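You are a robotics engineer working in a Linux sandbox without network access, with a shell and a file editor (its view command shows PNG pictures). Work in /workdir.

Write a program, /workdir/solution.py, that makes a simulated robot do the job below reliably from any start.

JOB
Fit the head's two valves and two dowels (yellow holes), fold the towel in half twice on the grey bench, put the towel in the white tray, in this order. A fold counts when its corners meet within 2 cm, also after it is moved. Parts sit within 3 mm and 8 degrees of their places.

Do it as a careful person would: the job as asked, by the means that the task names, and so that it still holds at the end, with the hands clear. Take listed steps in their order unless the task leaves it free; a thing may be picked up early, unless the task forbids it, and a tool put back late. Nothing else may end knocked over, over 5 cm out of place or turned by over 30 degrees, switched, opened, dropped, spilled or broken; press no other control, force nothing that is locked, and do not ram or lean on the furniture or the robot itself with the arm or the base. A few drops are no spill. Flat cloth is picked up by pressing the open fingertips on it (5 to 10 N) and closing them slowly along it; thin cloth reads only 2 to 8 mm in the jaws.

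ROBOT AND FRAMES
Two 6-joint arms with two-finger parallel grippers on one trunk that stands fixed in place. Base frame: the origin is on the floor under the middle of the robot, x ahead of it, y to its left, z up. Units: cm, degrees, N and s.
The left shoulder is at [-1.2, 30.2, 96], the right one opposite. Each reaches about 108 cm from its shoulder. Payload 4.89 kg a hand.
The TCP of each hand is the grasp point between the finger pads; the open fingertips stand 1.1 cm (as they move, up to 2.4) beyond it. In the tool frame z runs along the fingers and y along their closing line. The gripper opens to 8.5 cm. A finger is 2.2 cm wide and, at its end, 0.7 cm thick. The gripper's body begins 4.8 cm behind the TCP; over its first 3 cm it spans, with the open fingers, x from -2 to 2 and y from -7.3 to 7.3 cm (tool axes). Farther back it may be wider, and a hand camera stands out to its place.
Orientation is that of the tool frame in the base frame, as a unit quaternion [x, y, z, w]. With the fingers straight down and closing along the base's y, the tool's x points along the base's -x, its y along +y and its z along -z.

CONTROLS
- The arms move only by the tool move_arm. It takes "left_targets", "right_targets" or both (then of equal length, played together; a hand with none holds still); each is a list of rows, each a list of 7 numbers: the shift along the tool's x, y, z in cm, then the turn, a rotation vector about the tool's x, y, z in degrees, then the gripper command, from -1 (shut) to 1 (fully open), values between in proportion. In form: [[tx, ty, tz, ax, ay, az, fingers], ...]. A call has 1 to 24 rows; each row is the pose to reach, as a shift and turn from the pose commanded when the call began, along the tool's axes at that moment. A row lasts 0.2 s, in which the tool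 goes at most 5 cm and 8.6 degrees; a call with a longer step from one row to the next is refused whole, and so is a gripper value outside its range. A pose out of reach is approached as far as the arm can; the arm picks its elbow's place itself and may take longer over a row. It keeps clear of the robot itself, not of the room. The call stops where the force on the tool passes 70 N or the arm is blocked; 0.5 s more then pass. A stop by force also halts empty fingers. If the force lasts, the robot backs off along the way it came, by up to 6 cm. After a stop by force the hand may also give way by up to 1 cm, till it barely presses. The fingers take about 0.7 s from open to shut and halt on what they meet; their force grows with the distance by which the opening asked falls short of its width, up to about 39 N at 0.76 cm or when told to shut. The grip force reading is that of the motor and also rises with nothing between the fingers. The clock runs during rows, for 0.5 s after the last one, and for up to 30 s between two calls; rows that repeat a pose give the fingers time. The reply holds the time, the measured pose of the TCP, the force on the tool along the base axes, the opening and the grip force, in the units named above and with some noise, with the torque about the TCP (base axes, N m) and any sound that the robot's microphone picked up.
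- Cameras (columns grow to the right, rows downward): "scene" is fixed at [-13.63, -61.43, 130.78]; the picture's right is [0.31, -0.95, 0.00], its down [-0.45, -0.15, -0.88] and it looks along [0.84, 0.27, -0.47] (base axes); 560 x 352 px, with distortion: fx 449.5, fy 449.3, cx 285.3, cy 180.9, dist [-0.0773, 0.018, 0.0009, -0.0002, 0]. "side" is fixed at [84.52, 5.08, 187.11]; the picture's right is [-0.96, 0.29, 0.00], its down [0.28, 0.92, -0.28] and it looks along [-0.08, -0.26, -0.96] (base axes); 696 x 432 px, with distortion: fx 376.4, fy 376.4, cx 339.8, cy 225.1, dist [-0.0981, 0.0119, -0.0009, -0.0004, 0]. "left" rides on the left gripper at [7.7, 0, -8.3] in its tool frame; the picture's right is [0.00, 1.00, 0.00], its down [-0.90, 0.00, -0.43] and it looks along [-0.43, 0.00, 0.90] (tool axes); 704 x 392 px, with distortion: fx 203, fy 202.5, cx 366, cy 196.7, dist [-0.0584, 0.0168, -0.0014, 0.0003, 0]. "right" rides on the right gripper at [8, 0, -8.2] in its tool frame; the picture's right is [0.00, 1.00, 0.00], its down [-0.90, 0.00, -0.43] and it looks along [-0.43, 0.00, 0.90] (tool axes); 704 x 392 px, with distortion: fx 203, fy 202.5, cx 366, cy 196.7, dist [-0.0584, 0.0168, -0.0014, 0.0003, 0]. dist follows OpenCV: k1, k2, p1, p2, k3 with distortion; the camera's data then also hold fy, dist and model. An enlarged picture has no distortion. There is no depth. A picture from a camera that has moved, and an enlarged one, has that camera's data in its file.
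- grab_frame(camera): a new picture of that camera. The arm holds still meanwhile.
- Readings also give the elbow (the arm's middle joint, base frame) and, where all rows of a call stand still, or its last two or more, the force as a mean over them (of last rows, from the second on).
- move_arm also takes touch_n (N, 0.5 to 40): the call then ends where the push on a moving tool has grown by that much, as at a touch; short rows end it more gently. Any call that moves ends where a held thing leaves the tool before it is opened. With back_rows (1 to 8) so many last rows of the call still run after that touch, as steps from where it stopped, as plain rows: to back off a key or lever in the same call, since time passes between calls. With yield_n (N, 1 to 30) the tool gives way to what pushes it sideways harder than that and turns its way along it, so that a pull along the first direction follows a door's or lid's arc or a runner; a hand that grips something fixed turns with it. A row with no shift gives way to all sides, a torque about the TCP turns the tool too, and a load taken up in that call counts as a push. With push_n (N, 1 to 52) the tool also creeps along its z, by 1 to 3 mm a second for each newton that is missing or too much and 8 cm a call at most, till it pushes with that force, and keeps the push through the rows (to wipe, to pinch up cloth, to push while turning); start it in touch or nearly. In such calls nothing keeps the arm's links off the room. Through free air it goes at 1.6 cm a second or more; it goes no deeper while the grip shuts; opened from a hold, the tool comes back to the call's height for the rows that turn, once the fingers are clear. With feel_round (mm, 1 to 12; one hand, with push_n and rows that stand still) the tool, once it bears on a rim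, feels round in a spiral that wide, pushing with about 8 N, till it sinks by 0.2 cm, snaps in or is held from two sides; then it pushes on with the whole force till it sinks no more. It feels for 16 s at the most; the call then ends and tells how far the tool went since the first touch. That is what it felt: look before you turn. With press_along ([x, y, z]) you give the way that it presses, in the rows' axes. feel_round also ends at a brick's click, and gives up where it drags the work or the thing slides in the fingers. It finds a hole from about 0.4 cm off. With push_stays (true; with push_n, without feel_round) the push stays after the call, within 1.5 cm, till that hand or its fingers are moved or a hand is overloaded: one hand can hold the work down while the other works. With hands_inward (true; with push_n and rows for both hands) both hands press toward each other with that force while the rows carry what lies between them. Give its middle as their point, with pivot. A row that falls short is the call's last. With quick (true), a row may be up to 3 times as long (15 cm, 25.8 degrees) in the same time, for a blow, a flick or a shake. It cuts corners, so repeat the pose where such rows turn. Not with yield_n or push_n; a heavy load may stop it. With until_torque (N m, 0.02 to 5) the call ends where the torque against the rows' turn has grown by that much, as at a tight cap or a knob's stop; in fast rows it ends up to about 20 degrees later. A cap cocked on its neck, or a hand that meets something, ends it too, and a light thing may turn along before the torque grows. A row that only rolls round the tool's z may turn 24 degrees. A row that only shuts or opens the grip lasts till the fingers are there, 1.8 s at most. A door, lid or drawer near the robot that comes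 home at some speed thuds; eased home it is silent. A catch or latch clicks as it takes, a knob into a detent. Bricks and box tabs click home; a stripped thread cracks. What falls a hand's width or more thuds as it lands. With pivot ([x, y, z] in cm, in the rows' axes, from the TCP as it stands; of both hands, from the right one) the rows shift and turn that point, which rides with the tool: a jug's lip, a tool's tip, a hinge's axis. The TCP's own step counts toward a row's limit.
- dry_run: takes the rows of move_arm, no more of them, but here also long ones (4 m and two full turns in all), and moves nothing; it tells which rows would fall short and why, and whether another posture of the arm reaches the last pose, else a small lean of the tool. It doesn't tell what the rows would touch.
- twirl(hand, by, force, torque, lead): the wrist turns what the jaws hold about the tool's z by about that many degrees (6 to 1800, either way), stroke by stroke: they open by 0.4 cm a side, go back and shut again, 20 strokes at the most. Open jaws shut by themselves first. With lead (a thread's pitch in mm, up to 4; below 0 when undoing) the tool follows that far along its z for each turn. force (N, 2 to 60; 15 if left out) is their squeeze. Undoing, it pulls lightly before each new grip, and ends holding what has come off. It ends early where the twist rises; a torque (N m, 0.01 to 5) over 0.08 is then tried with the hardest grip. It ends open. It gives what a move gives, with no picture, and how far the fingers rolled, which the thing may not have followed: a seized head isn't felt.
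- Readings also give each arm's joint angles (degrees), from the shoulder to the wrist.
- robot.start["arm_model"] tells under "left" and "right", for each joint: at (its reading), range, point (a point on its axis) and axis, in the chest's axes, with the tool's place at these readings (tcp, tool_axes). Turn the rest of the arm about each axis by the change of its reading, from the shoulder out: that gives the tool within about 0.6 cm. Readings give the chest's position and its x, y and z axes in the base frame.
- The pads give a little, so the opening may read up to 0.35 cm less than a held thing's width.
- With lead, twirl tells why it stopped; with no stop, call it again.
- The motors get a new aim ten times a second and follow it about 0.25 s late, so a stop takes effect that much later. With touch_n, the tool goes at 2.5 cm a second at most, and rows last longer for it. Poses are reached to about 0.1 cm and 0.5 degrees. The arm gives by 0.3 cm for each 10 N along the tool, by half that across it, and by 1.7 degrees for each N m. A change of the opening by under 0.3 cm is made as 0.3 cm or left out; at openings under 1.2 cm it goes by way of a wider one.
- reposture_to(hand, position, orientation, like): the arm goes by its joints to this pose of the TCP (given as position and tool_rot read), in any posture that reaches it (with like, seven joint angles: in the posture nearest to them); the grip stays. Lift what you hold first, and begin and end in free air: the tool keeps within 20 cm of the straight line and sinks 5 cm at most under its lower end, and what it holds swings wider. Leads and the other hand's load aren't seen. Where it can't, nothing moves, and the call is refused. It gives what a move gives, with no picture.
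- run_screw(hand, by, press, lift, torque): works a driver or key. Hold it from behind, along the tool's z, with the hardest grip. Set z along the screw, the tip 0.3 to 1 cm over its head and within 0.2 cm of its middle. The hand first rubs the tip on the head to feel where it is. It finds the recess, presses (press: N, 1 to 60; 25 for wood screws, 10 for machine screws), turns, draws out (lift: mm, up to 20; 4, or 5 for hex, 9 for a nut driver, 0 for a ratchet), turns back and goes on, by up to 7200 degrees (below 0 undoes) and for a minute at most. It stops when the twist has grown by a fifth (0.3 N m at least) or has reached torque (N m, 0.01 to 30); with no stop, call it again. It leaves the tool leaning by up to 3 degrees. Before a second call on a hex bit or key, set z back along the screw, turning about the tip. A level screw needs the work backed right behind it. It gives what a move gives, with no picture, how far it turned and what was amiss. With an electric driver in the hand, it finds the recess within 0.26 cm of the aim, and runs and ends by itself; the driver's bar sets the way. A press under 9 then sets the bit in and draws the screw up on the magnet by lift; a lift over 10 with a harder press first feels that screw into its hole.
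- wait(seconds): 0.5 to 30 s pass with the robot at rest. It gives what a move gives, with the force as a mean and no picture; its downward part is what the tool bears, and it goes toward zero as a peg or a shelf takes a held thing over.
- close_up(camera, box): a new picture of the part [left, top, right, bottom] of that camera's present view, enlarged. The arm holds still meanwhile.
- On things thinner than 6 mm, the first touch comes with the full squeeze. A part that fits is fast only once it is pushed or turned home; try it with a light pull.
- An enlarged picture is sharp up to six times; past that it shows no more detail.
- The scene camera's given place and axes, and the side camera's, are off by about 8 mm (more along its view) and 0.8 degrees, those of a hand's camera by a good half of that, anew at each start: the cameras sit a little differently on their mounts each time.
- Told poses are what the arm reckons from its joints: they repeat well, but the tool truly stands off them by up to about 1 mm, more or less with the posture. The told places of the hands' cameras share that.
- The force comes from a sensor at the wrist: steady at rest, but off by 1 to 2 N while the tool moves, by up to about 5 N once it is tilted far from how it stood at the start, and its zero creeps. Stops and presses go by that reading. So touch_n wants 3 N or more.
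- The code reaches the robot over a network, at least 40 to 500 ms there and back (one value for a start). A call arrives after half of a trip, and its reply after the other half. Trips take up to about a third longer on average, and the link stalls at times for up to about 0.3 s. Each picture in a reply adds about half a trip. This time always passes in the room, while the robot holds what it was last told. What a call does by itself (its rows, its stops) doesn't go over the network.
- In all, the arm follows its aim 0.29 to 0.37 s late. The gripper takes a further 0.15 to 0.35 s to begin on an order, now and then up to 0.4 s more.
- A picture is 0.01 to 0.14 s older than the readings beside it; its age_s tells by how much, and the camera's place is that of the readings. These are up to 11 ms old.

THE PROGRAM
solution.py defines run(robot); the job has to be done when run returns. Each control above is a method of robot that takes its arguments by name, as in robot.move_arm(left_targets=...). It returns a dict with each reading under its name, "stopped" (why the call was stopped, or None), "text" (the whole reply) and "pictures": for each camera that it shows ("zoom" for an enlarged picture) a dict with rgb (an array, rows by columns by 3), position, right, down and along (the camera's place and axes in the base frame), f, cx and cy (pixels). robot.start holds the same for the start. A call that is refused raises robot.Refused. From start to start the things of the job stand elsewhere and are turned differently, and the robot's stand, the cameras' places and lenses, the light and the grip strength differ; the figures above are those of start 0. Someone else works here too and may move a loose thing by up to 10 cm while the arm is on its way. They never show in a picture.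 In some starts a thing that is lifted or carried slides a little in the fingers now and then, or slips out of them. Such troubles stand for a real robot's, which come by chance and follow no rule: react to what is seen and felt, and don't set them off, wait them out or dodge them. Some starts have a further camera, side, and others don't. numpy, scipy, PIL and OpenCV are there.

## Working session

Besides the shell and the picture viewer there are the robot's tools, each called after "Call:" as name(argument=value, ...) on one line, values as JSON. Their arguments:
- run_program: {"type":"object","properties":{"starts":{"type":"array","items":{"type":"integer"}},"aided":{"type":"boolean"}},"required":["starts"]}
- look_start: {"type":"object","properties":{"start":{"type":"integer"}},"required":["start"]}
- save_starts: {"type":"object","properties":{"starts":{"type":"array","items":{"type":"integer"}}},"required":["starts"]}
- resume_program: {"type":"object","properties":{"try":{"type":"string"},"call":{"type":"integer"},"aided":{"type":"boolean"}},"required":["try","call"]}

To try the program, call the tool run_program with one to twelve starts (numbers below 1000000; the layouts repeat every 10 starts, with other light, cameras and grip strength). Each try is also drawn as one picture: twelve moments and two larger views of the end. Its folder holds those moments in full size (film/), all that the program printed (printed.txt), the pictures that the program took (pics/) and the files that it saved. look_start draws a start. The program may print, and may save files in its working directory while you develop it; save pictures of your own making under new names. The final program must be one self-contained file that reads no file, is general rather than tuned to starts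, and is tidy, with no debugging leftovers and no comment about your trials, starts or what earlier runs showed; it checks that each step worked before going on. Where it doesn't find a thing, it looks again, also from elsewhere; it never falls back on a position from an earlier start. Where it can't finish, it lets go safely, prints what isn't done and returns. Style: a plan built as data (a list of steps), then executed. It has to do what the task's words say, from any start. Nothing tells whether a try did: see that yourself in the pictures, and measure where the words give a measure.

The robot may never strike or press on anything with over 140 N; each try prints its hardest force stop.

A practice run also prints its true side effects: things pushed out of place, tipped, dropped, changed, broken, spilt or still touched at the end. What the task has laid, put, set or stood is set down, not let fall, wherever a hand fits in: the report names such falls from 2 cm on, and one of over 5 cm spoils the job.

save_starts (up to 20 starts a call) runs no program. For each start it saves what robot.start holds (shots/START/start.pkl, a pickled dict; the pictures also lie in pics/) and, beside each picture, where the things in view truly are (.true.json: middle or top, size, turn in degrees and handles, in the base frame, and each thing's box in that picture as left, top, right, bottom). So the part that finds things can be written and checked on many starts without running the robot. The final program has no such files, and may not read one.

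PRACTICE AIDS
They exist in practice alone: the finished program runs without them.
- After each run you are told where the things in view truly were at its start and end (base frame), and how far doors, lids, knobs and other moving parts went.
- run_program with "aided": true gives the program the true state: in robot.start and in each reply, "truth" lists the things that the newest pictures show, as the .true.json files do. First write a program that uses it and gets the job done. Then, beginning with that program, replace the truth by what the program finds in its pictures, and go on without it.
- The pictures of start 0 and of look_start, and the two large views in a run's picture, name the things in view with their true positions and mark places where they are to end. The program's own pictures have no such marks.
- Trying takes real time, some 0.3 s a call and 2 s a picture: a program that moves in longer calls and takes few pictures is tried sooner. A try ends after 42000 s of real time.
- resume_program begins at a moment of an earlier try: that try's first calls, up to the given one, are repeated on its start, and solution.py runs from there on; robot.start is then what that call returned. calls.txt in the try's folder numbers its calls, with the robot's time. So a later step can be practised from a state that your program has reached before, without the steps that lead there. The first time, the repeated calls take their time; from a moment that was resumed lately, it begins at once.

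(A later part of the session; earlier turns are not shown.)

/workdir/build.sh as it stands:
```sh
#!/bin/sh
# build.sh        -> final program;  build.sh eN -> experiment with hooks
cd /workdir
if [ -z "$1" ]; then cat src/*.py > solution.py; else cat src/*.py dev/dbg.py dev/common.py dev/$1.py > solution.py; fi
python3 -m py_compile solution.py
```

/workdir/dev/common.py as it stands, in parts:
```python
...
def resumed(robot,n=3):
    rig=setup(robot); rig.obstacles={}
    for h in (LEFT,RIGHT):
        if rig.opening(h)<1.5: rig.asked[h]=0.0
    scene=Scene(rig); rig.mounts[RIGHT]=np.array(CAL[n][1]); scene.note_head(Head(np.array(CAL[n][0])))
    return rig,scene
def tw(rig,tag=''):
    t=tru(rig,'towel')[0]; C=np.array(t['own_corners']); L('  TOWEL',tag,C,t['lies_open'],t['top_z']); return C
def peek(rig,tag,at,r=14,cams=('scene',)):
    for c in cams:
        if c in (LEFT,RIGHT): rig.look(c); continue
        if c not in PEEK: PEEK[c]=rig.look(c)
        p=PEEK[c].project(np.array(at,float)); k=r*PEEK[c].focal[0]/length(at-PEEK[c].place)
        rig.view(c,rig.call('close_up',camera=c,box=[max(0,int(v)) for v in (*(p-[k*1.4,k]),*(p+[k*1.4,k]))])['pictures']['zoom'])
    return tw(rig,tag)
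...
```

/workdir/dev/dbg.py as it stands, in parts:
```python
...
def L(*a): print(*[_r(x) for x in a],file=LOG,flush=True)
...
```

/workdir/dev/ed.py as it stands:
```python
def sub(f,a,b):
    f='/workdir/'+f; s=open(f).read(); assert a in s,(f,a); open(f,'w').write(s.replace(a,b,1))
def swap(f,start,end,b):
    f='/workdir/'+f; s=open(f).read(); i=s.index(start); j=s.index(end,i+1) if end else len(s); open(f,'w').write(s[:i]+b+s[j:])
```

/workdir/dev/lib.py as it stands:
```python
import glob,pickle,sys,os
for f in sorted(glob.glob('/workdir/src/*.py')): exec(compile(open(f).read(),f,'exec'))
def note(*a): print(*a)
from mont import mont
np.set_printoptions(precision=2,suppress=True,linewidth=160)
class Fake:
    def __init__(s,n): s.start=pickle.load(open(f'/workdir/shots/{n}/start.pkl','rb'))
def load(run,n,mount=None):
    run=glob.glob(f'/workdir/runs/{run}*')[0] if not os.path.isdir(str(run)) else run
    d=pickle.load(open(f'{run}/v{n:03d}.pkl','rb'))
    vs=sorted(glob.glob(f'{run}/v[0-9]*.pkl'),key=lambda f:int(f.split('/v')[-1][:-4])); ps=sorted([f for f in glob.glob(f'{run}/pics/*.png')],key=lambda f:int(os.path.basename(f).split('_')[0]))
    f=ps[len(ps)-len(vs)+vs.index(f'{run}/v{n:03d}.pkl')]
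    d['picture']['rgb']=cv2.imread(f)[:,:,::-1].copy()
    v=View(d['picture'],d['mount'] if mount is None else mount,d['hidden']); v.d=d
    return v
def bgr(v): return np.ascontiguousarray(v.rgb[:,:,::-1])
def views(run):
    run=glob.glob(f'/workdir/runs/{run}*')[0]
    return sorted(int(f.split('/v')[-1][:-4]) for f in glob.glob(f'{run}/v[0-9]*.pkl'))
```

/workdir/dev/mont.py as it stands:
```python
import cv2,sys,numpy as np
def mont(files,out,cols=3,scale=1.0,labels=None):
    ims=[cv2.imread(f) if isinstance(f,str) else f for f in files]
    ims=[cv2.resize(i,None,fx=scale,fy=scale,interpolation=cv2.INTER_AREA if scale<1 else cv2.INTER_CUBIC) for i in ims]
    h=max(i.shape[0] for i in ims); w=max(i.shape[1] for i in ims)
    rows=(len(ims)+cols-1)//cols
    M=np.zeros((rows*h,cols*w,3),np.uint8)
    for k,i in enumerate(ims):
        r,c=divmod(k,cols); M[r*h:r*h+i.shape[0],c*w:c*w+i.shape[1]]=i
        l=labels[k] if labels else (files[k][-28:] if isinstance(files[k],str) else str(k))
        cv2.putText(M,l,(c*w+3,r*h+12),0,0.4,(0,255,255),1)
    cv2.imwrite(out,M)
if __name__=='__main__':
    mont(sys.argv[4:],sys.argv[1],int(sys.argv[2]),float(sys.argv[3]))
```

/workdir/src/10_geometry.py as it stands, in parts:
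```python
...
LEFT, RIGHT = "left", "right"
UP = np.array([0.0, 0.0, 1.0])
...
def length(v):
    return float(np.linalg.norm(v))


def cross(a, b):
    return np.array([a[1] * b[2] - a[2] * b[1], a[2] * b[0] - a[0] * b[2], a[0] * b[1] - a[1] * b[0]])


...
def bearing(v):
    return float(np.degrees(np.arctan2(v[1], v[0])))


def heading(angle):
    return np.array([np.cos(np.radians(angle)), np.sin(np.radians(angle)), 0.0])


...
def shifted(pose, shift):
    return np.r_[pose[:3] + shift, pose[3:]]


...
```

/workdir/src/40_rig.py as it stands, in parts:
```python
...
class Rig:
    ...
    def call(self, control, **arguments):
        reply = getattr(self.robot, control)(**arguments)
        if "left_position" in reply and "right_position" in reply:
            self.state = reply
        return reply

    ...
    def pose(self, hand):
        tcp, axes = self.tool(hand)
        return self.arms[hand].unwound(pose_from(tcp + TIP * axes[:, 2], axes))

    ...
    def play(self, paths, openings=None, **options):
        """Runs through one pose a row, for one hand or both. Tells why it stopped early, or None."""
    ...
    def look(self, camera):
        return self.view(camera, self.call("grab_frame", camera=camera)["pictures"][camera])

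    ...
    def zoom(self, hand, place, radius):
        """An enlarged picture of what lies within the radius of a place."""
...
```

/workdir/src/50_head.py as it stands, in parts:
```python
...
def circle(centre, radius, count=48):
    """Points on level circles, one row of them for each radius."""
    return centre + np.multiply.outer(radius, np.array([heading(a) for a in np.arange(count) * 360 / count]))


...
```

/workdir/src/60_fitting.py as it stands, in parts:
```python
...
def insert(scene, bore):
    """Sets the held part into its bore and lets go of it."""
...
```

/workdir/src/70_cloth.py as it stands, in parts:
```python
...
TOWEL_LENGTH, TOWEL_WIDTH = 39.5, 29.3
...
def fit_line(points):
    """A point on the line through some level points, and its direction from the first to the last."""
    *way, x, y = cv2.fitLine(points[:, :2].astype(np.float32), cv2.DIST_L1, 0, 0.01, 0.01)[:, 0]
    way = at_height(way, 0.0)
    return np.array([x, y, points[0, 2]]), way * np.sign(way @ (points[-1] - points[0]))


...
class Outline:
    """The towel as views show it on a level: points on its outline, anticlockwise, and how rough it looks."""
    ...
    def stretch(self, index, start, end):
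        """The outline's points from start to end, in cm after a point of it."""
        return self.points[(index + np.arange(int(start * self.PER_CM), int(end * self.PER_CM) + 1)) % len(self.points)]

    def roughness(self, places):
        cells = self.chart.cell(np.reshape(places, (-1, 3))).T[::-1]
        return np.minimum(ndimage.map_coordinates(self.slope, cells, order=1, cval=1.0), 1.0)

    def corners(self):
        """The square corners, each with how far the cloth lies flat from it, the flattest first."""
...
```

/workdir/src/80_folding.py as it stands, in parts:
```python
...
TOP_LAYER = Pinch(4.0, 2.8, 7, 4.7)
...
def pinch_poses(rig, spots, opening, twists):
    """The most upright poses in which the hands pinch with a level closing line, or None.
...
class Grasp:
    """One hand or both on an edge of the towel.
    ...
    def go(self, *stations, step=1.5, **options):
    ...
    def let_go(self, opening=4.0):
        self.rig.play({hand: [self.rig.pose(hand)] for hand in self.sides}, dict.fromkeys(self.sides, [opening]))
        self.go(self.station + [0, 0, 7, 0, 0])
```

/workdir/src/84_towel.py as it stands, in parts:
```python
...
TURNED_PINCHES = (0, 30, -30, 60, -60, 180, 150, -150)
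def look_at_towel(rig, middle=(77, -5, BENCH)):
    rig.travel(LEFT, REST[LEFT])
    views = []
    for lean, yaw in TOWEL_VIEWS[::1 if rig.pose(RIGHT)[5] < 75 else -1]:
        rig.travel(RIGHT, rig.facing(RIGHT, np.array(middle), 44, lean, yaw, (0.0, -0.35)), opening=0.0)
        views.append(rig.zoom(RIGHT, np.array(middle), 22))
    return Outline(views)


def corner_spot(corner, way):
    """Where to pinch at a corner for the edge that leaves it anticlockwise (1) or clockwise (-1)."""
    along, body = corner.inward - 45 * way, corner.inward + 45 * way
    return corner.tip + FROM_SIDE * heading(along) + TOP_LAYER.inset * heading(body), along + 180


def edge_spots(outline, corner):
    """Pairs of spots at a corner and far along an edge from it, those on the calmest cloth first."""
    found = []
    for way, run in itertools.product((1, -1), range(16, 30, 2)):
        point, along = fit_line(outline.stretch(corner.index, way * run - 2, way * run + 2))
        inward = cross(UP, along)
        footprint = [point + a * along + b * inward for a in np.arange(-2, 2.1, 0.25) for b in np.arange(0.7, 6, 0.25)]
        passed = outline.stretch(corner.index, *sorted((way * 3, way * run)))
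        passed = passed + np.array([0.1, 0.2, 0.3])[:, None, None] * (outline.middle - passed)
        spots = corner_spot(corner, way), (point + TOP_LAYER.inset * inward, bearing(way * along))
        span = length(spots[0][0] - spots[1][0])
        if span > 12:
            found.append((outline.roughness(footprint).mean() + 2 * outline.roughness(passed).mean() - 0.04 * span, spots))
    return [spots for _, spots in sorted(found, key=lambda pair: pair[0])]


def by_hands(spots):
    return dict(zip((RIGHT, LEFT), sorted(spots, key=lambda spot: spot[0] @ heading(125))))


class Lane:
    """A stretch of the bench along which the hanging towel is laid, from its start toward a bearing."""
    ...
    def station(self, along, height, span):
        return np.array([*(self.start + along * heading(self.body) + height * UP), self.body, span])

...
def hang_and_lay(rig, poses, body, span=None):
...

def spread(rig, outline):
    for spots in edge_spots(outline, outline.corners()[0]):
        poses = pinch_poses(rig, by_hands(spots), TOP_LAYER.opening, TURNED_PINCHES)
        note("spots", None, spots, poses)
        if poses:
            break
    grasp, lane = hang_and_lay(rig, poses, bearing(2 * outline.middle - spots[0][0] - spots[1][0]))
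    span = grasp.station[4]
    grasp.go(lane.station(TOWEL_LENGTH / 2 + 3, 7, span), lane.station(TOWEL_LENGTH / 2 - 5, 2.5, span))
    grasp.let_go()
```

View /tmp/m.png

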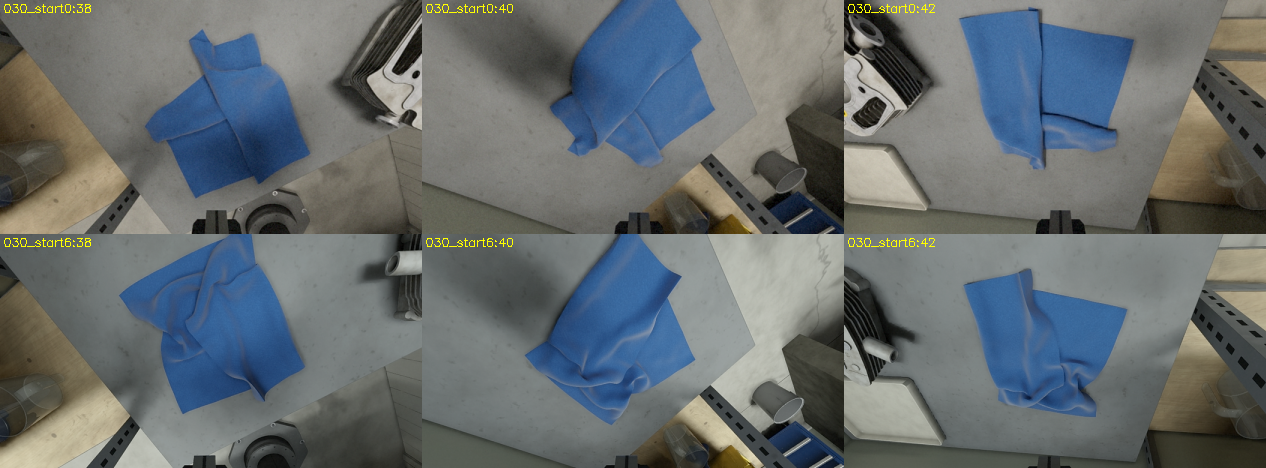

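```bash
cd /workdir/dev && cat > /tmp/c.py <<'E'
import sys; sys.path.insert(0,'/workdir/dev')
from lib import *
ims=[]
for run in ('030_start0','030_start6'):
  for ns in (views(run)[-6:-3],views(run)[-3:]):
    vs=[load(run,n) for n in ns]; o=Outline(vs); singles=[Outline([v]) for v in vs]
    C=np.array([t for t in vs[-1].d['truth'] if t['name']=='towel'][0]['own_corners'])
    for c in o.corners():
        tips=[min([k.tip for k in s.corners()],key=lambda t:length(t-c.tip)) for s in singles]
        band=[[round(o.roughness([c.tip+a*heading(c.inward-45*w)+d*heading(c.inward+45*w) for a in np.arange(1.5,6,.25)]).mean(),2) for d in (0.4,0.6,0.9)] for w in (1,-1)]
        print(run,c.tip[:2].round(1),c.reach,'true' if np.linalg.norm(C-c.tip,axis=1).min()<1.2 else 'FALSE',[round(length(t-c.tip),2) for t in tips],np.array(band).tolist())
    im=cv2.cvtColor((255*(1-np.clip(o.slope*2,0,1))).astype(np.uint8),cv2.COLOR_GRAY2BGR)
    im[np.any([s.mask for s in singles],axis=0)&~o.mask]=(0,0,255)
    ims.append(np.ascontiguousarray(im[50:430,380:][::-1,::-1]))
mont(ims,'/tmp/m.png',4,1.0,['']*4)
E
python3 /tmp/c.py
```

```text
030_start0 [78.   8.7] 12.0 true [0.13, 0.08, 0.02] [[0.39, 0.11, 0.06], [0.32, 0.12, 0.07]]
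030_start0 [98.3 -7.7] 4.75 FALSE [1.55, 0.25, 12.61] [[0.64, 0.36, 0.16], [0.4, 0.19, 0.22]]
030_start0 [75.6 -6.8] 2.0 FALSE [0.69, 1.08, 1.05] [[0.29, 0.33, 0.42], [0.55, 0.6, 0.64]]
030_start0 [ 88.6 -15.7] 2.0 FALSE [11.99, 0.18, 0.16] [[0.22, 0.2, 0.09], [0.38, 0.45, 0.48]]
030_start0 [ 62.  -18.9] 25.25 FALSE [0.81, 23.38, 0.3] [[0.18, 0.12, 0.09], [0.08, 0.06, 0.07]]
030_start0 [64.5  6.5] 14.0 true [0.08, 0.45, 0.08] [[0.1, 0.1, 0.08], [0.22, 0.1, 0.08]]
030_start0 [ 85.4 -18. ] 10.75 FALSE [0.19, 0.06, 0.69] [[0.56, 0.23, 0.09], [0.33, 0.15, 0.17]]
030_start0 [82.2  7.2] 5.5 true [0.44, 2.3, 0.22] [[0.57, 0.56, 0.5], [0.18, 0.12, 0.09]]
030_start6 [63.4 -5.2] 9.25 true [0.22, 0.26, 0.03] [[0.15, 0.04, 0.03], [0.04, 0.05, 0.04]]
030_start6 [ 70.9 -19.4] 2.0 FALSE [16.28, 6.83, 15.43] [[0.49, 0.45, 0.27], [0.67, 0.45, 0.51]]
030_start6 [ 65.8 -18.8] 23.0 FALSE [0.71, 10.94, 0.78] [[0.14, 0.1, 0.07], [0.05, 0.05, 0.06]]
030_start6 [69.5  7. ] 12.75 true [0.07, 0.11, 0.11] [[0.43, 0.08, 0.05], [0.4, 0.08, 0.04]]
030_start6 [ 89.7 -19.3] 7.25 FALSE [0.74, 0.26, 0.04] [[0.45, 0.24, 0.18], [0.25, 0.16, 0.15]]
030_start6 [92.9  4. ] 5.0 true [0.36, 0.13, 0.15] [[0.49, 0.37, 0.28], [0.67, 0.4, 0.17]]
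030_start6 [64.2 -8.9] 2.0 true [0.85, 1.12, 10.74] [[0.1, 0.1, 0.11], [0.26, 0.31, 0.3]]
```

View /tmp/m.png

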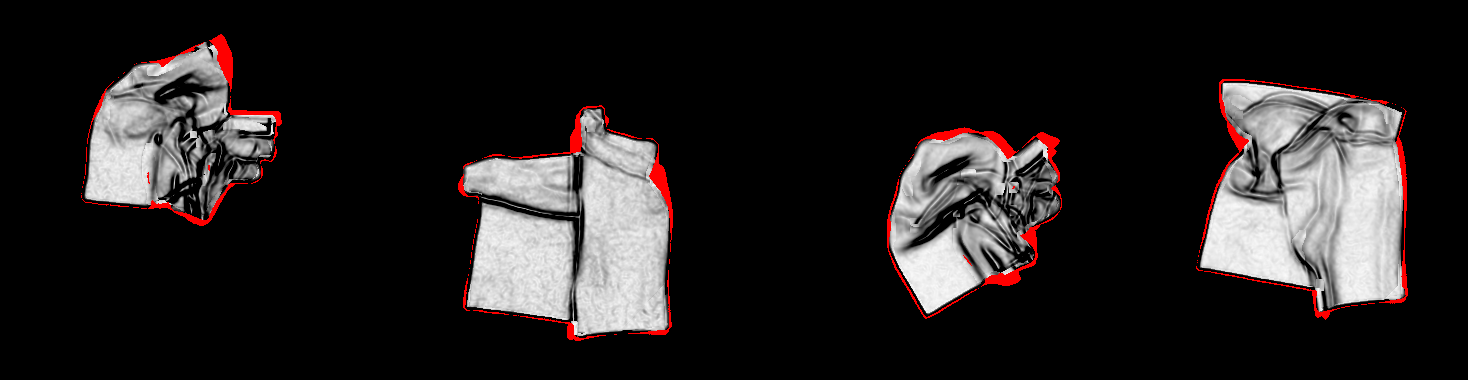

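```bash
cd /workdir/dev && python3 - <<'E'
from ed import *
sub('src/84_towel.py','44, lean, yaw, (0.0, -0.35))','45, lean, yaw, (0.0, -0.2))')
sub('src/84_towel.py','np.array(middle), 22))','np.array(middle), 25))')
swap('src/84_towel.py','def edge_spots','def by_hands','''def edge_spots(outline, corner):
    """Pairs of spots at a corner and far along an edge from it, those on the calmest cloth first."""
    ends = []
    for way, run in itertools.product((1, -1), range(16, 30, 2)):
        point, along = fit_line(outline.stretch(corner.index, way * run - 2, way * run + 2))
        ends.append((0.0, way, run, (point + TOP_LAYER.inset * cross(UP, along), bearing(way * along))))
    for way, other in itertools.product((1, -1), outline.corners()):
        ends.append((0.1 + 0.04 * min(other.reach, 6), way, outline.run(corner, other, way), corner_spot(other, -way)))
    found = []
    for merit, way, run, (place, outward) in ends:
        span = length(place - corner_spot(corner, way)[0])
        if span > 11 and run < TOWEL_WIDTH + 4:
            passed = outline.stretch(corner.index, *sorted((way * 3, way * (run - 2))))
            passed = passed + np.array([0.1, 0.2, 0.3])[:, None, None] * (outline.middle - passed)
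            cost = outline.roughness(circle(place, [0.5, 1.0, 1.5])).mean() + 2 * outline.roughness(passed).mean()
            found.append((cost - merit - 0.04 * span, (corner_spot(corner, way), (place, outward))))
    return sorted(found, key=lambda pair: pair[0])


''')
sub('src/70_cloth.py','    def roughness','''    def run(self, first, second, way):
        """How far it is along the outline from one corner to another, anticlockwise (1) or clockwise (-1)."""
        return way * (second.index - first.index) % len(self.points) / self.PER_CM

    def roughness''')
swap('src/84_towel.py','def spread',None,'''def spread(rig, outline, lane):
    choices = []
    for corner in outline.corners()[:4]:
        for cost, spots in edge_spots(outline, corner):
            off_edge = lane and sum(abs((place - lane.start) @ heading(lane.body) - 3) for place, _ in spots)
            choices.append((cost - 0.2 * min(corner.reach, 8) + 0.06 * (off_edge or 0), spots))
    for cost, spots in sorted(choices, key=lambda choice: choice[0]):
        poses = pinch_poses(rig, by_hands(spots), TOP_LAYER.opening, TURNED_PINCHES)
        note("spots", None, cost, spots, poses)
        if poses:
            break
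    grasp, lane = hang_and_lay(rig, poses, bearing(2 * outline.middle - spots[0][0] - spots[1][0]))
    span = grasp.station[4]
    grasp.go(lane.station(TOWEL_LENGTH / 2 + 3, 7, span), lane.station(TOWEL_LENGTH / 2 - 3, 2.5, span))
    grasp.let_go()
    return lane


def flat_edge(outline, lane):
    for first, second in itertools.permutations(outline.corners(), 2):
        if (min(first.reach, second.reach) > 6 and abs(length(first.tip - second.tip) - TOWEL_WIDTH) < 1.5
                and outline.run(first, second, 1) < TOWEL_WIDTH + 3
                and all(abs((corner.tip - lane.start) @ heading(lane.body)) < 7 for corner in (first, second))):
            return first, second
    return None


''')
E
cat > e25.py <<'E'
def cs(o): return [(c.tip[:2].round(1).tolist(),round(c.inward),float(c.reach)) for c in o.corners()]
def run(robot):
    n=0 if abs(robot.start['time_s']-90)<1.2 else 6
    rig,scene=resumed(robot,n); lane=Lane((75,6),-90)
    for k in range(4):
        o=look_at_towel(rig); tw(rig); note('corners',None,cs(o))
        pair=flat_edge(o,lane)
        if pair: break
        lane=spread(rig,o,lane)
    spots=corner_spot(pair[0],1),corner_spot(pair[1],-1)
    poses=pinch_poses(rig,by_hands(spots),4,(0,))
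    g,lane=hang_and_lay(rig,poses,bearing(pair[1].tip-pair[0].tip)+90,1)
    for h in (LEFT,RIGHT): note(h,None,cs(Outline([rig.look(h)])))
    tw(rig); note('laid',None,g.station)
E
cd ..; ./build.sh e25
```

```text
(no output)
```

Call:
resume_program(try="030_start0", call=42, aided=true)

```text
start 0: the program ran to its end; ended at 199 s after 41 calls; force stops 0; side effects: shop towel is still touched; picture: runs/031_start0/film.png
truly, at the start (base frame, cm): scraped cylinder head middle [69.5, -38.2, 78.0], turned -144.0 degrees; big lapped valve middle [66.7, -69.8, 73.8], turned 112.0 degrees; small lapped valve middle [75.7, -69.7, 73.7], turned 166.0 degrees; dowel sleeve middle [63.4, -57.9, 77.6], turned -94.0 degrees; dowel sleeve middle [63.1, -61.3, 77.6], turned -94.0 degrees; towel middle [84.3, -5.0, 74.8], its own corners [[82.3, -8.0, 73.1], [85.6, -15.5, 75.6], [96.4, -8.4, 73.1], [78.0, 8.6, 73.1]], 30% lying open; grey bench top [83.4, -28.8, 73.0], turned -90.0 degrees; white tray top [96.5, -58.4, 73.4], turned -89.0 degrees; valve block middle [68.0, -59.9, 75.2], turned -94.0 degrees
truly, at the end (base frame, cm): scraped cylinder head middle [69.5, -38.2, 78.0], turned -144.0 degrees; big lapped valve middle [66.7, -69.8, 73.8], turned 112.0 degrees; small lapped valve middle [75.7, -69.7, 73.7], turned 166.0 degrees; dowel sleeve middle [63.4, -57.9, 77.6], turned -94.0 degrees; dowel sleeve middle [63.1, -61.3, 77.6], turned -94.0 degrees; towel middle [74.8, -9.3, 77.3], its own corners [[60.6, 2.5, 73.1], [88.9, 1.7, 73.1], [88.8, -17.4, 81.6], [61.9, -17.5, 86.2]], 56% lying open; grey bench top [83.4, -28.8, 73.0], turned -90.0 degrees; white tray top [96.5, -58.4, 73.4], turned -89.0 degrees
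```

Call:
resume_program(try="030_start6", call=42, aided=true)

```text
start 6: the program ran to its end; ended at 189 s after 41 calls; force stops 0; side effects: shop towel is still touched; picture: runs/032_start6/film.png
truly, at the start (base frame, cm): scraped cylinder head middle [70.4, -42.0, 78.0], turned -14.0 degrees; big lapped valve middle [76.3, -59.1, 73.8], turned -70.0 degrees; small lapped valve middle [62.7, -59.8, 73.7], turned 86.0 degrees; dowel sleeve middle [68.7, -65.1, 77.6], turned -93.0 degrees; dowel sleeve middle [68.5, -68.5, 77.6], turned -93.0 degrees; towel middle [76.1, -12.8, 74.9], its own corners [[75.7, -16.2, 73.1], [83.9, -20.7, 75.8], [84.2, -5.9, 73.1], [63.2, -5.2, 73.1]], 29% lying open; grey bench top [83.5, -28.8, 73.0], turned -90.0 degrees; white tray top [94.6, -52.8, 73.4], turned -91.0 degrees
truly, at the end (base frame, cm): scraped cylinder head middle [70.4, -42.0, 78.0], turned -14.0 degrees; big lapped valve middle [76.3, -59.1, 73.8], turned -70.0 degrees; small lapped valve middle [62.7, -59.8, 73.7], turned 86.0 degrees; dowel sleeve middle [68.7, -65.1, 77.6], turned -93.0 degrees; dowel sleeve middle [68.5, -68.5, 77.6], turned -93.0 degrees; towel middle [72.8, -8.7, 76.9], its own corners [[56.0, 7.1, 73.3], [85.0, 4.8, 73.1], [88.7, -17.5, 83.6], [62.2, -17.5, 82.2]], 62% lying open; grey bench top [83.5, -28.8, 73.0], turned -90.0 degrees; white tray top [94.6, -52.8, 73.4], turned -91.0 degrees; white tray middle [94.6, -52.8, 74.4], turned -91.0 degrees
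```

```bash
cd /workdir/dev; cat ../runs/03[12]*/log.txt | grep -v -E "pressed|stretch" | cut -c1-200
```

```text
  TOWEL  [[64.4, 6.4, 73.9], [82.3, 6.9, 73.1], [89.8, -10.7, 73.2], [60.8, -8.6, 73.1]] 0.45 77.3
7 98s corners [[[62.1, -18.3], 48, 21.75], [[64.5, 6.5], -52, 14.25], [[85.3, -18.0], 120, 10.5]]
7 98s spots -1.77 [[[66.45, 3.47, 73.2], 173.41], [[81.33, 3.83, 73.2], 20.11]] {'right': [81.33, 3.83, 73.2, -4.93, 0.86, 170.11], 'left': [66.45, 3.47, 73.2, 14.9, -1.72, -6.59]}
12 126s pinched ['right', 73.27, [0.4, -0.3, 8.0], 0.37] ['left', 73.45, [-0.1, 1.6, 7.0], 0.28]
14 133s go None 0.25 0.31
15 136s span 14.89 18.25 [1.0, -0.1, -1.0] [-2.4, -0.7, 1.0]
  TOWEL  [[64.5, -9.3, 73.2], [83.8, -8.7, 73.4], [91.1, 4.0, 73.1], [61.7, 4.7, 73.1]] 0.59 77.5
27 160s corners [[[61.5, 7.3], -42, 27.75], [[91.3, 6.9], -139, 20.5], [[62.9, -18.4], 46, 7.5]]
33 184s pinched ['right', 73.39, [-1.8, -0.4, 6.3], 0.25] ['left', 73.48, [0.5, -0.2, 8.2], 0.28]
35 192s go None 0.28 0.25
38 199s left [[[60.2, 5.5], -45, 21.75], [[77.9, -15.4], 146, 18.25]]
39 199s right [[[89.4, 4.3], -140, 15.75], [[77.6, -16.2], 32, 6.5]]
  TOWEL  [[60.6, 2.5, 73.1], [88.9, 1.7, 73.1], [88.8, -17.4, 81.6], [61.9, -17.5, 86.2]] 0.56 87.4
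39 199s laid [75.0, -17.51, 85.79, 270.0, 24.35]
  TOWEL  [[69.3, 6.7, 73.7], [92.9, 4.1, 73.1], [80.4, -9.8, 73.2], [64.0, -8.2, 73.2]] 0.48 77.2
7 96s corners [[[65.8, -18.5], 47, 22.5], [[69.6, 7.0], -58, 12.5], [[89.7, -19.2], 122, 7.0], [[92.8, 3.8], -130, 4.25]]
7 96s spots -1.84 [[[71.22, 3.76, 73.2], 166.73], [[90.71, 0.8, 73.2], 4.61]] {'right': [90.71, 0.8, 73.2, 9.97, 0.8, 184.61], 'left': [71.22, 3.76, 73.2, 14.6, -3.44, -13.27]}
12 114s pinched ['right', 73.3, [-1.1, 0.3, 7.1], 0.24] ['left', 73.32, [-0.8, -1.8, 8.2], 0.24]
14 122s go None 0.24 0.24
15 126s span 19.71 24.63 [1.7, -0.2, 0.0] [-2.3, 0.8, 0.1]
  TOWEL  [[60.8, -8.9, 73.3], [89.1, -8.3, 73.3], [90.2, 7.9, 74.0], [62.1, 3.2, 73.1]] 0.64 76.1
27 151s corners [[[60.6, -19.2], 45, 29.0], [[90.5, 7.7], -133, 29.0], [[61.6, 5.9], -47, 27.5], [[90.3, -18.1], 137, 9.75]]
33 174s pinched ['right', 73.28, [-1.6, -0.3, 7.6], 0.28] ['left', 73.33, [0.8, -0.7, 6.6], 0.24]
35 182s go None 0.2 0.24
38 188s left [[[78.0, -15.4], 149, 20.25], [[71.5, -21.3], 119, 2.25]]
39 188s right [[[68.1, 6.5], -19, 17.25], [[85.0, 8.3], -130, 16.25], [[74.5, -14.0], 33, 13.75], [[79.8, -21.2], 49, 2.0]]
  TOWEL  [[56.0, 7.1, 73.3], [85.0, 4.8, 73.1], [88.7, -17.5, 83.6], [62.2, -17.5, 82.2]] 0.62 87.4
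39 188s laid [75.0, -17.51, 85.79, -90.0, 24.09]
```

```bash
cd /workdir/dev && python3 - <<'E'
from lib import *
ims=[]
for run in ('031','032'):
    for n in (23,27,38,39):
        ims.append((255*(bgr(load(run,n))/255.)**0.6).astype(np.uint8))
mont(ims,'/tmp/m.png',2,1.0,['']*8)
E
ls ../runs/031*/film ../runs/032*/film
```

```text
../runs/031_start0/film:
00_0s.png
01_12s.png
02_27s.png
03_54s.png
04_69s.png
05_81s.png
06_94s.png
07_109s.png
08_133s.png
09_160s.png
10_184s.png
11_199s.png

../runs/032_start6/film:
00_0s.png
01_12s.png
02_34s.png
03_52s.png
04_66s.png
05_78s.png
06_96s.png
07_114s.png
08_129s.png
09_144s.png
10_174s.png
11_189s.png
```

View /tmp/m.png

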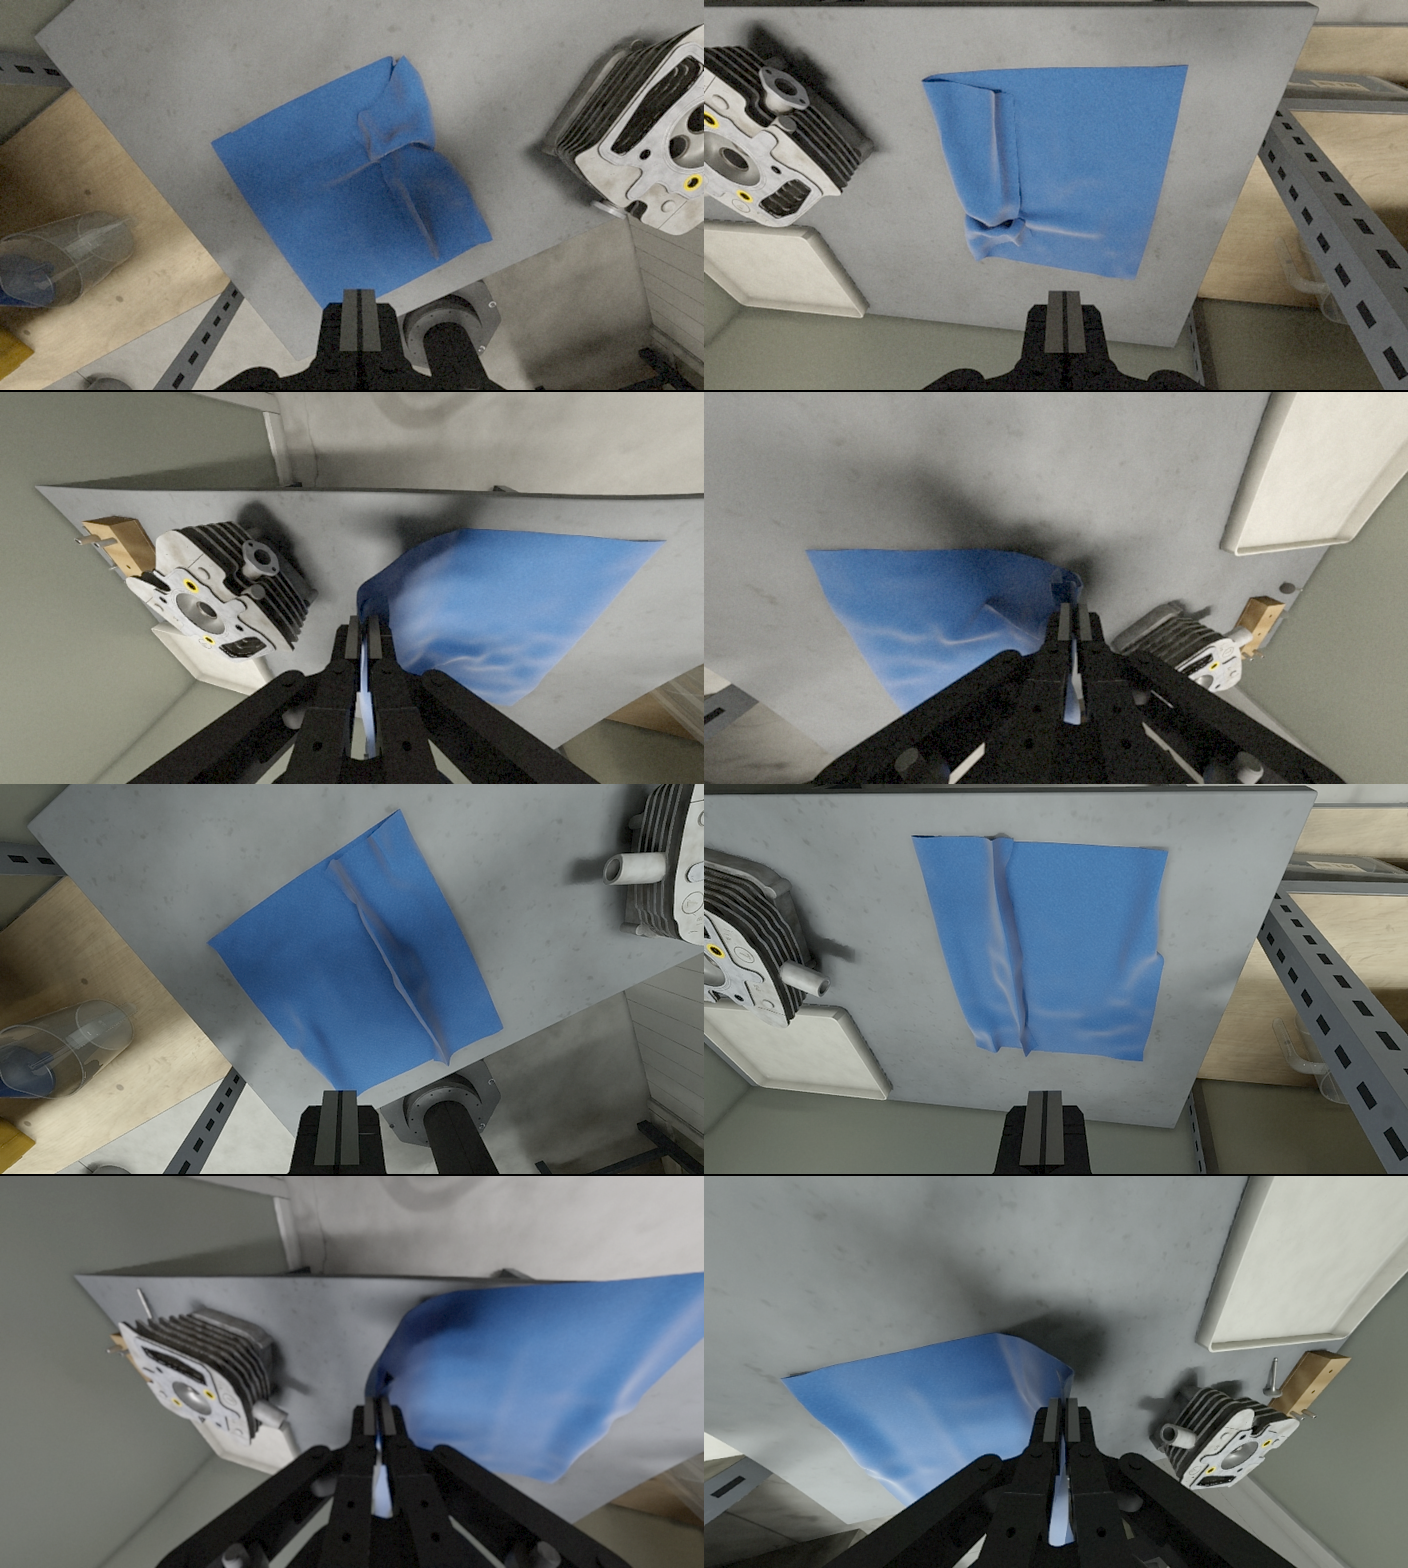

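```bash
cd /workdir/dev && tail -12 ../runs/031_start0/calls.txt | cut -c1-100; cat > e26.py <<'E'
def run(robot):
    rig,scene=resumed(robot,0); g=Grasp(rig,{h:rig.pose(h) for h in (RIGHT,LEFT)},-90); L(g.station)
    def see(t):
        rig.zoom(LEFT,np.array([61,8,78.]),6); rig.zoom(RIGHT,np.array([89,8,78.]),6); peek(rig,t,(75,8,80),9)
    see('hang'); rig.call('wait',seconds=4); see('waited')
    P0={h:rig.pose(h) for h in (LEFT,RIGHT)}
    L(rig.play({h:[shifted(p,d*heading(-90)) for d in (8,0,8,0,8,0,0)] for h,p in P0.items()},quick=True))
    rig.call('wait',seconds=2); see('shaken')
E
cd ..; ./build.sh e26
```

```text
72 165.1 s move_arm
73 168.2 s move_arm
74 170.6 s move_arm
75 173.5 s move_arm
76 175.5 s move_arm
77 184.2 s move_arm
78 188.1 s move_arm
79 191.5 s move_arm
80 194.9 s move_arm
81 198.8 s move_arm
82 198.9 s grab_frame
83 199.0 s grab_frame
```

Call:
resume_program(try="031_start0", call=77, aided=true)

```text
start 0: the program ran to its end; ended at 194 s after 15 calls; force stops 0; side effects: shop towel is still touched; picture: runs/033_start0/film.png
truly, at the start (base frame, cm): scraped cylinder head middle [69.5, -38.2, 78.0], turned -144.0 degrees; big lapped valve middle [66.7, -69.8, 73.8], turned 112.0 degrees; small lapped valve middle [75.7, -69.7, 73.7], turned 166.0 degrees; dowel sleeve middle [63.4, -57.9, 77.6], turned -94.0 degrees; dowel sleeve middle [63.1, -61.3, 77.6], turned -94.0 degrees; towel middle [84.3, -5.0, 74.8], its own corners [[82.3, -8.0, 73.1], [85.6, -15.5, 75.6], [96.4, -8.4, 73.1], [78.0, 8.6, 73.1]], 30% lying open; grey bench top [83.4, -28.8, 73.0], turned -90.0 degrees; white tray top [96.5, -58.4, 73.4], turned -89.0 degrees; valve block middle [68.0, -59.9, 75.2], turned -94.0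 degrees
truly, at the end (base frame, cm): scraped cylinder head middle [69.5, -38.2, 78.0], turned -144.0 degrees; big lapped valve middle [66.7, -69.8, 73.8], turned 112.0 degrees; small lapped valve middle [75.7, -69.7, 73.7], turned 166.0 degrees; dowel sleeve middle [63.4, -57.9, 77.6], turned -94.0 degrees; dowel sleeve middle [63.1, -61.3, 77.6], turned -94.0 degrees; towel middle [76.0, -5.9, 73.8], its own corners [[64.5, -7.4, 73.2], [83.0, -7.5, 73.4], [91.0, 3.8, 73.1], [63.2, 4.6, 73.8]], 53% lying open; grey bench top [83.4, -28.8, 73.0], turned -90.0 degrees; white tray top [96.5, -58.4, 73.4], turned -89.0 degrees; measuring jug middle [89.6, 37.7, 67.1], turned -91.0 degrees
```

```bash
cd /workdir/dev; cat ../runs/033*/log.txt | cut -c1-200; python3 - <<'E'
from lib import *
ns=views('033'); print(ns); ns.pop(2)
mont([(255*(bgr(load('033',n))/255.)**0.6).astype(np.uint8) for n in ns],'/tmp/m.png',3,0.65,[str(n) for n in ns])
E
```

```text
[76.57, 4.42, 73.42, -90.75, 24.77]
  TOWEL hang [[64.5, -7.6, 73.2], [83.1, -7.5, 73.4], [91.0, 3.6, 73.1], [63.2, 4.5, 73.8]] 0.52 77.4
  TOWEL waited [[64.5, -7.6, 73.2], [83.1, -7.5, 73.4], [91.0, 3.6, 73.1], [63.2, 4.5, 73.8]] 0.52 77.4
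None
  TOWEL shaken [[64.5, -7.5, 73.2], [83.0, -7.5, 73.4], [91.0, 3.8, 73.1], [63.2, 4.6, 73.8]] 0.53 77.3
[1, 2, 3, 4, 6, 7, 8, 11, 12, 13]
```

View /tmp/m.png

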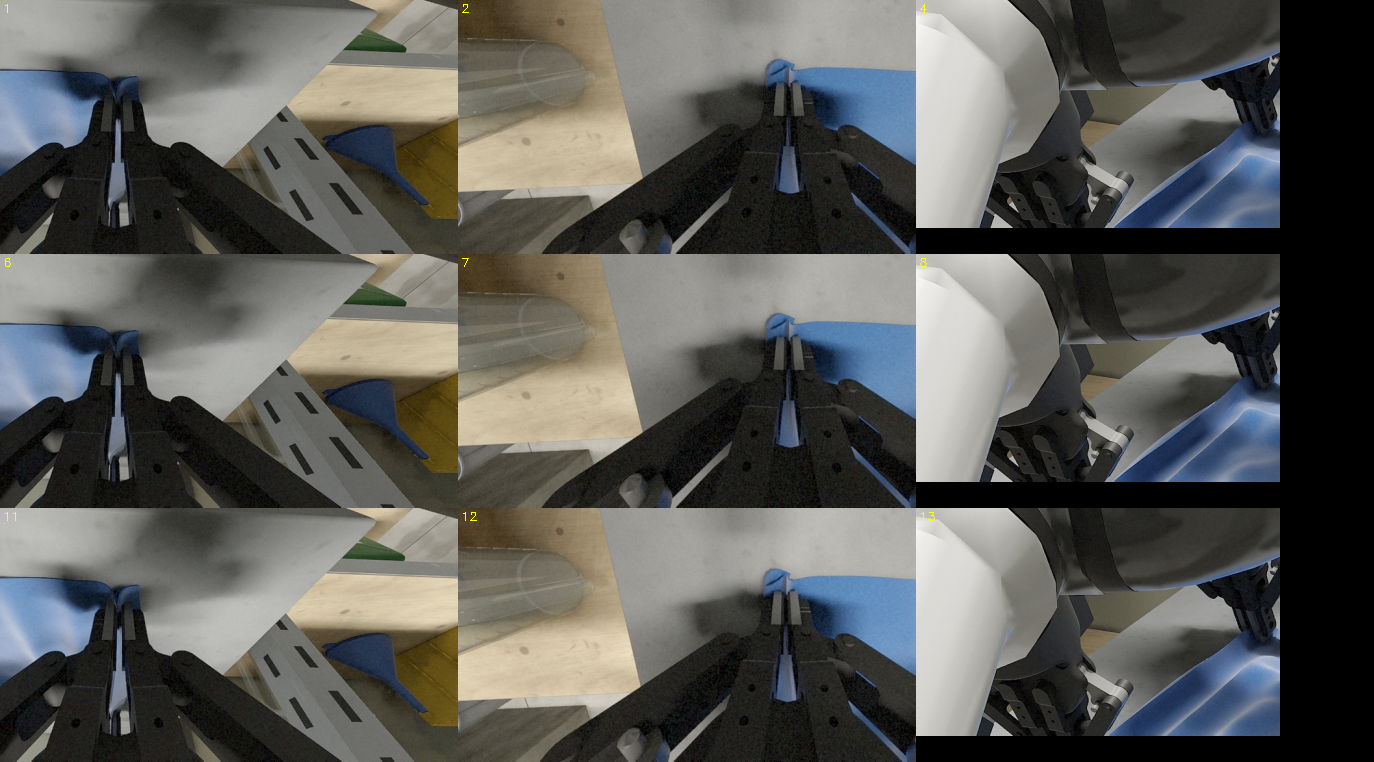

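Call:
resume_program(try="031_start0", call=79, aided=true)

```text
start 0: the program ran to its end; ended at 202 s after 15 calls; force stops 0; side effects: shop towel is still touched; picture: runs/034_start0/film.png
truly, at the start (base frame, cm): scraped cylinder head middle [69.5, -38.2, 78.0], turned -144.0 degrees; big lapped valve middle [66.7, -69.8, 73.8], turned 112.0 degrees; small lapped valve middle [75.7, -69.7, 73.7], turned 166.0 degrees; dowel sleeve middle [63.4, -57.9, 77.6], turned -94.0 degrees; dowel sleeve middle [63.1, -61.3, 77.6], turned -94.0 degrees; towel middle [84.3, -5.0, 74.8], its own corners [[82.3, -8.0, 73.1], [85.6, -15.5, 75.6], [96.4, -8.4, 73.1], [78.0, 8.6, 73.1]], 30% lying open; grey bench top [83.4, -28.8, 73.0], turned -90.0 degrees; white tray top [96.5, -58.4, 73.4], turned -89.0 degrees; valve block middle [68.0, -59.9, 75.2], turned -94.0 degrees
truly, at the end (base frame, cm): scraped cylinder head middle [69.5, -38.2, 78.0], turned -144.0 degrees; big lapped valve middle [66.7, -69.8, 73.8], turned 112.0 degrees; small lapped valve middle [75.7, -69.7, 73.7], turned 166.0 degrees; dowel sleeve middle [63.4, -57.9, 77.6], turned -94.0 degrees; dowel sleeve middle [63.1, -61.3, 77.6], turned -94.0 degrees; towel middle [74.6, 7.9, 96.3], its own corners [[59.9, 8.5, 77.3], [88.1, 7.5, 77.0], [89.4, 8.8, 107.2], [61.7, 8.0, 111.4]], 8% lying open; grey bench top [83.4, -28.8, 73.0], turned -90.0 degrees; white tray top [96.5, -58.4, 73.4], turned -89.0 degrees; duct tape middle [88.4, 35.6, 112.1], turned -91.0 degrees; oil can middle [90.9, 52.8, 119.0], turned -86.0 degrees
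```

```bash
cd /workdir/dev; cat ../runs/034*/log.txt | cut -c1-200; python3 - <<'E'
from lib import *
ns=views('034'); print(ns); ns.pop(2); ns=ns[:3]+ns[6:]
mont([(255*(bgr(load('034',n))/255.)**0.6).astype(np.uint8) for n in ns],'/tmp/m.png',3,0.65,[str(n) for n in ns])
E
```

```text
[74.97, 8.01, 110.97, -90.34, 24.71]
  TOWEL hang [[60.1, 7.8, 77.3], [87.8, 7.5, 77.1], [89.5, 9.0, 107.3], [61.7, 8.0, 111.4]] 0.08 112.4
  TOWEL waited [[60.1, 8.1, 77.3], [87.7, 7.3, 77.1], [89.5, 9.0, 107.3], [61.7, 8.0, 111.4]] 0.08 112.4
None
  TOWEL shaken [[59.9, 8.5, 77.3], [88.1, 7.5, 77.0], [89.4, 8.8, 107.2], [61.7, 8.0, 111.4]] 0.08 112.4
[1, 2, 3, 4, 6, 7, 8, 11, 12, 13]
```

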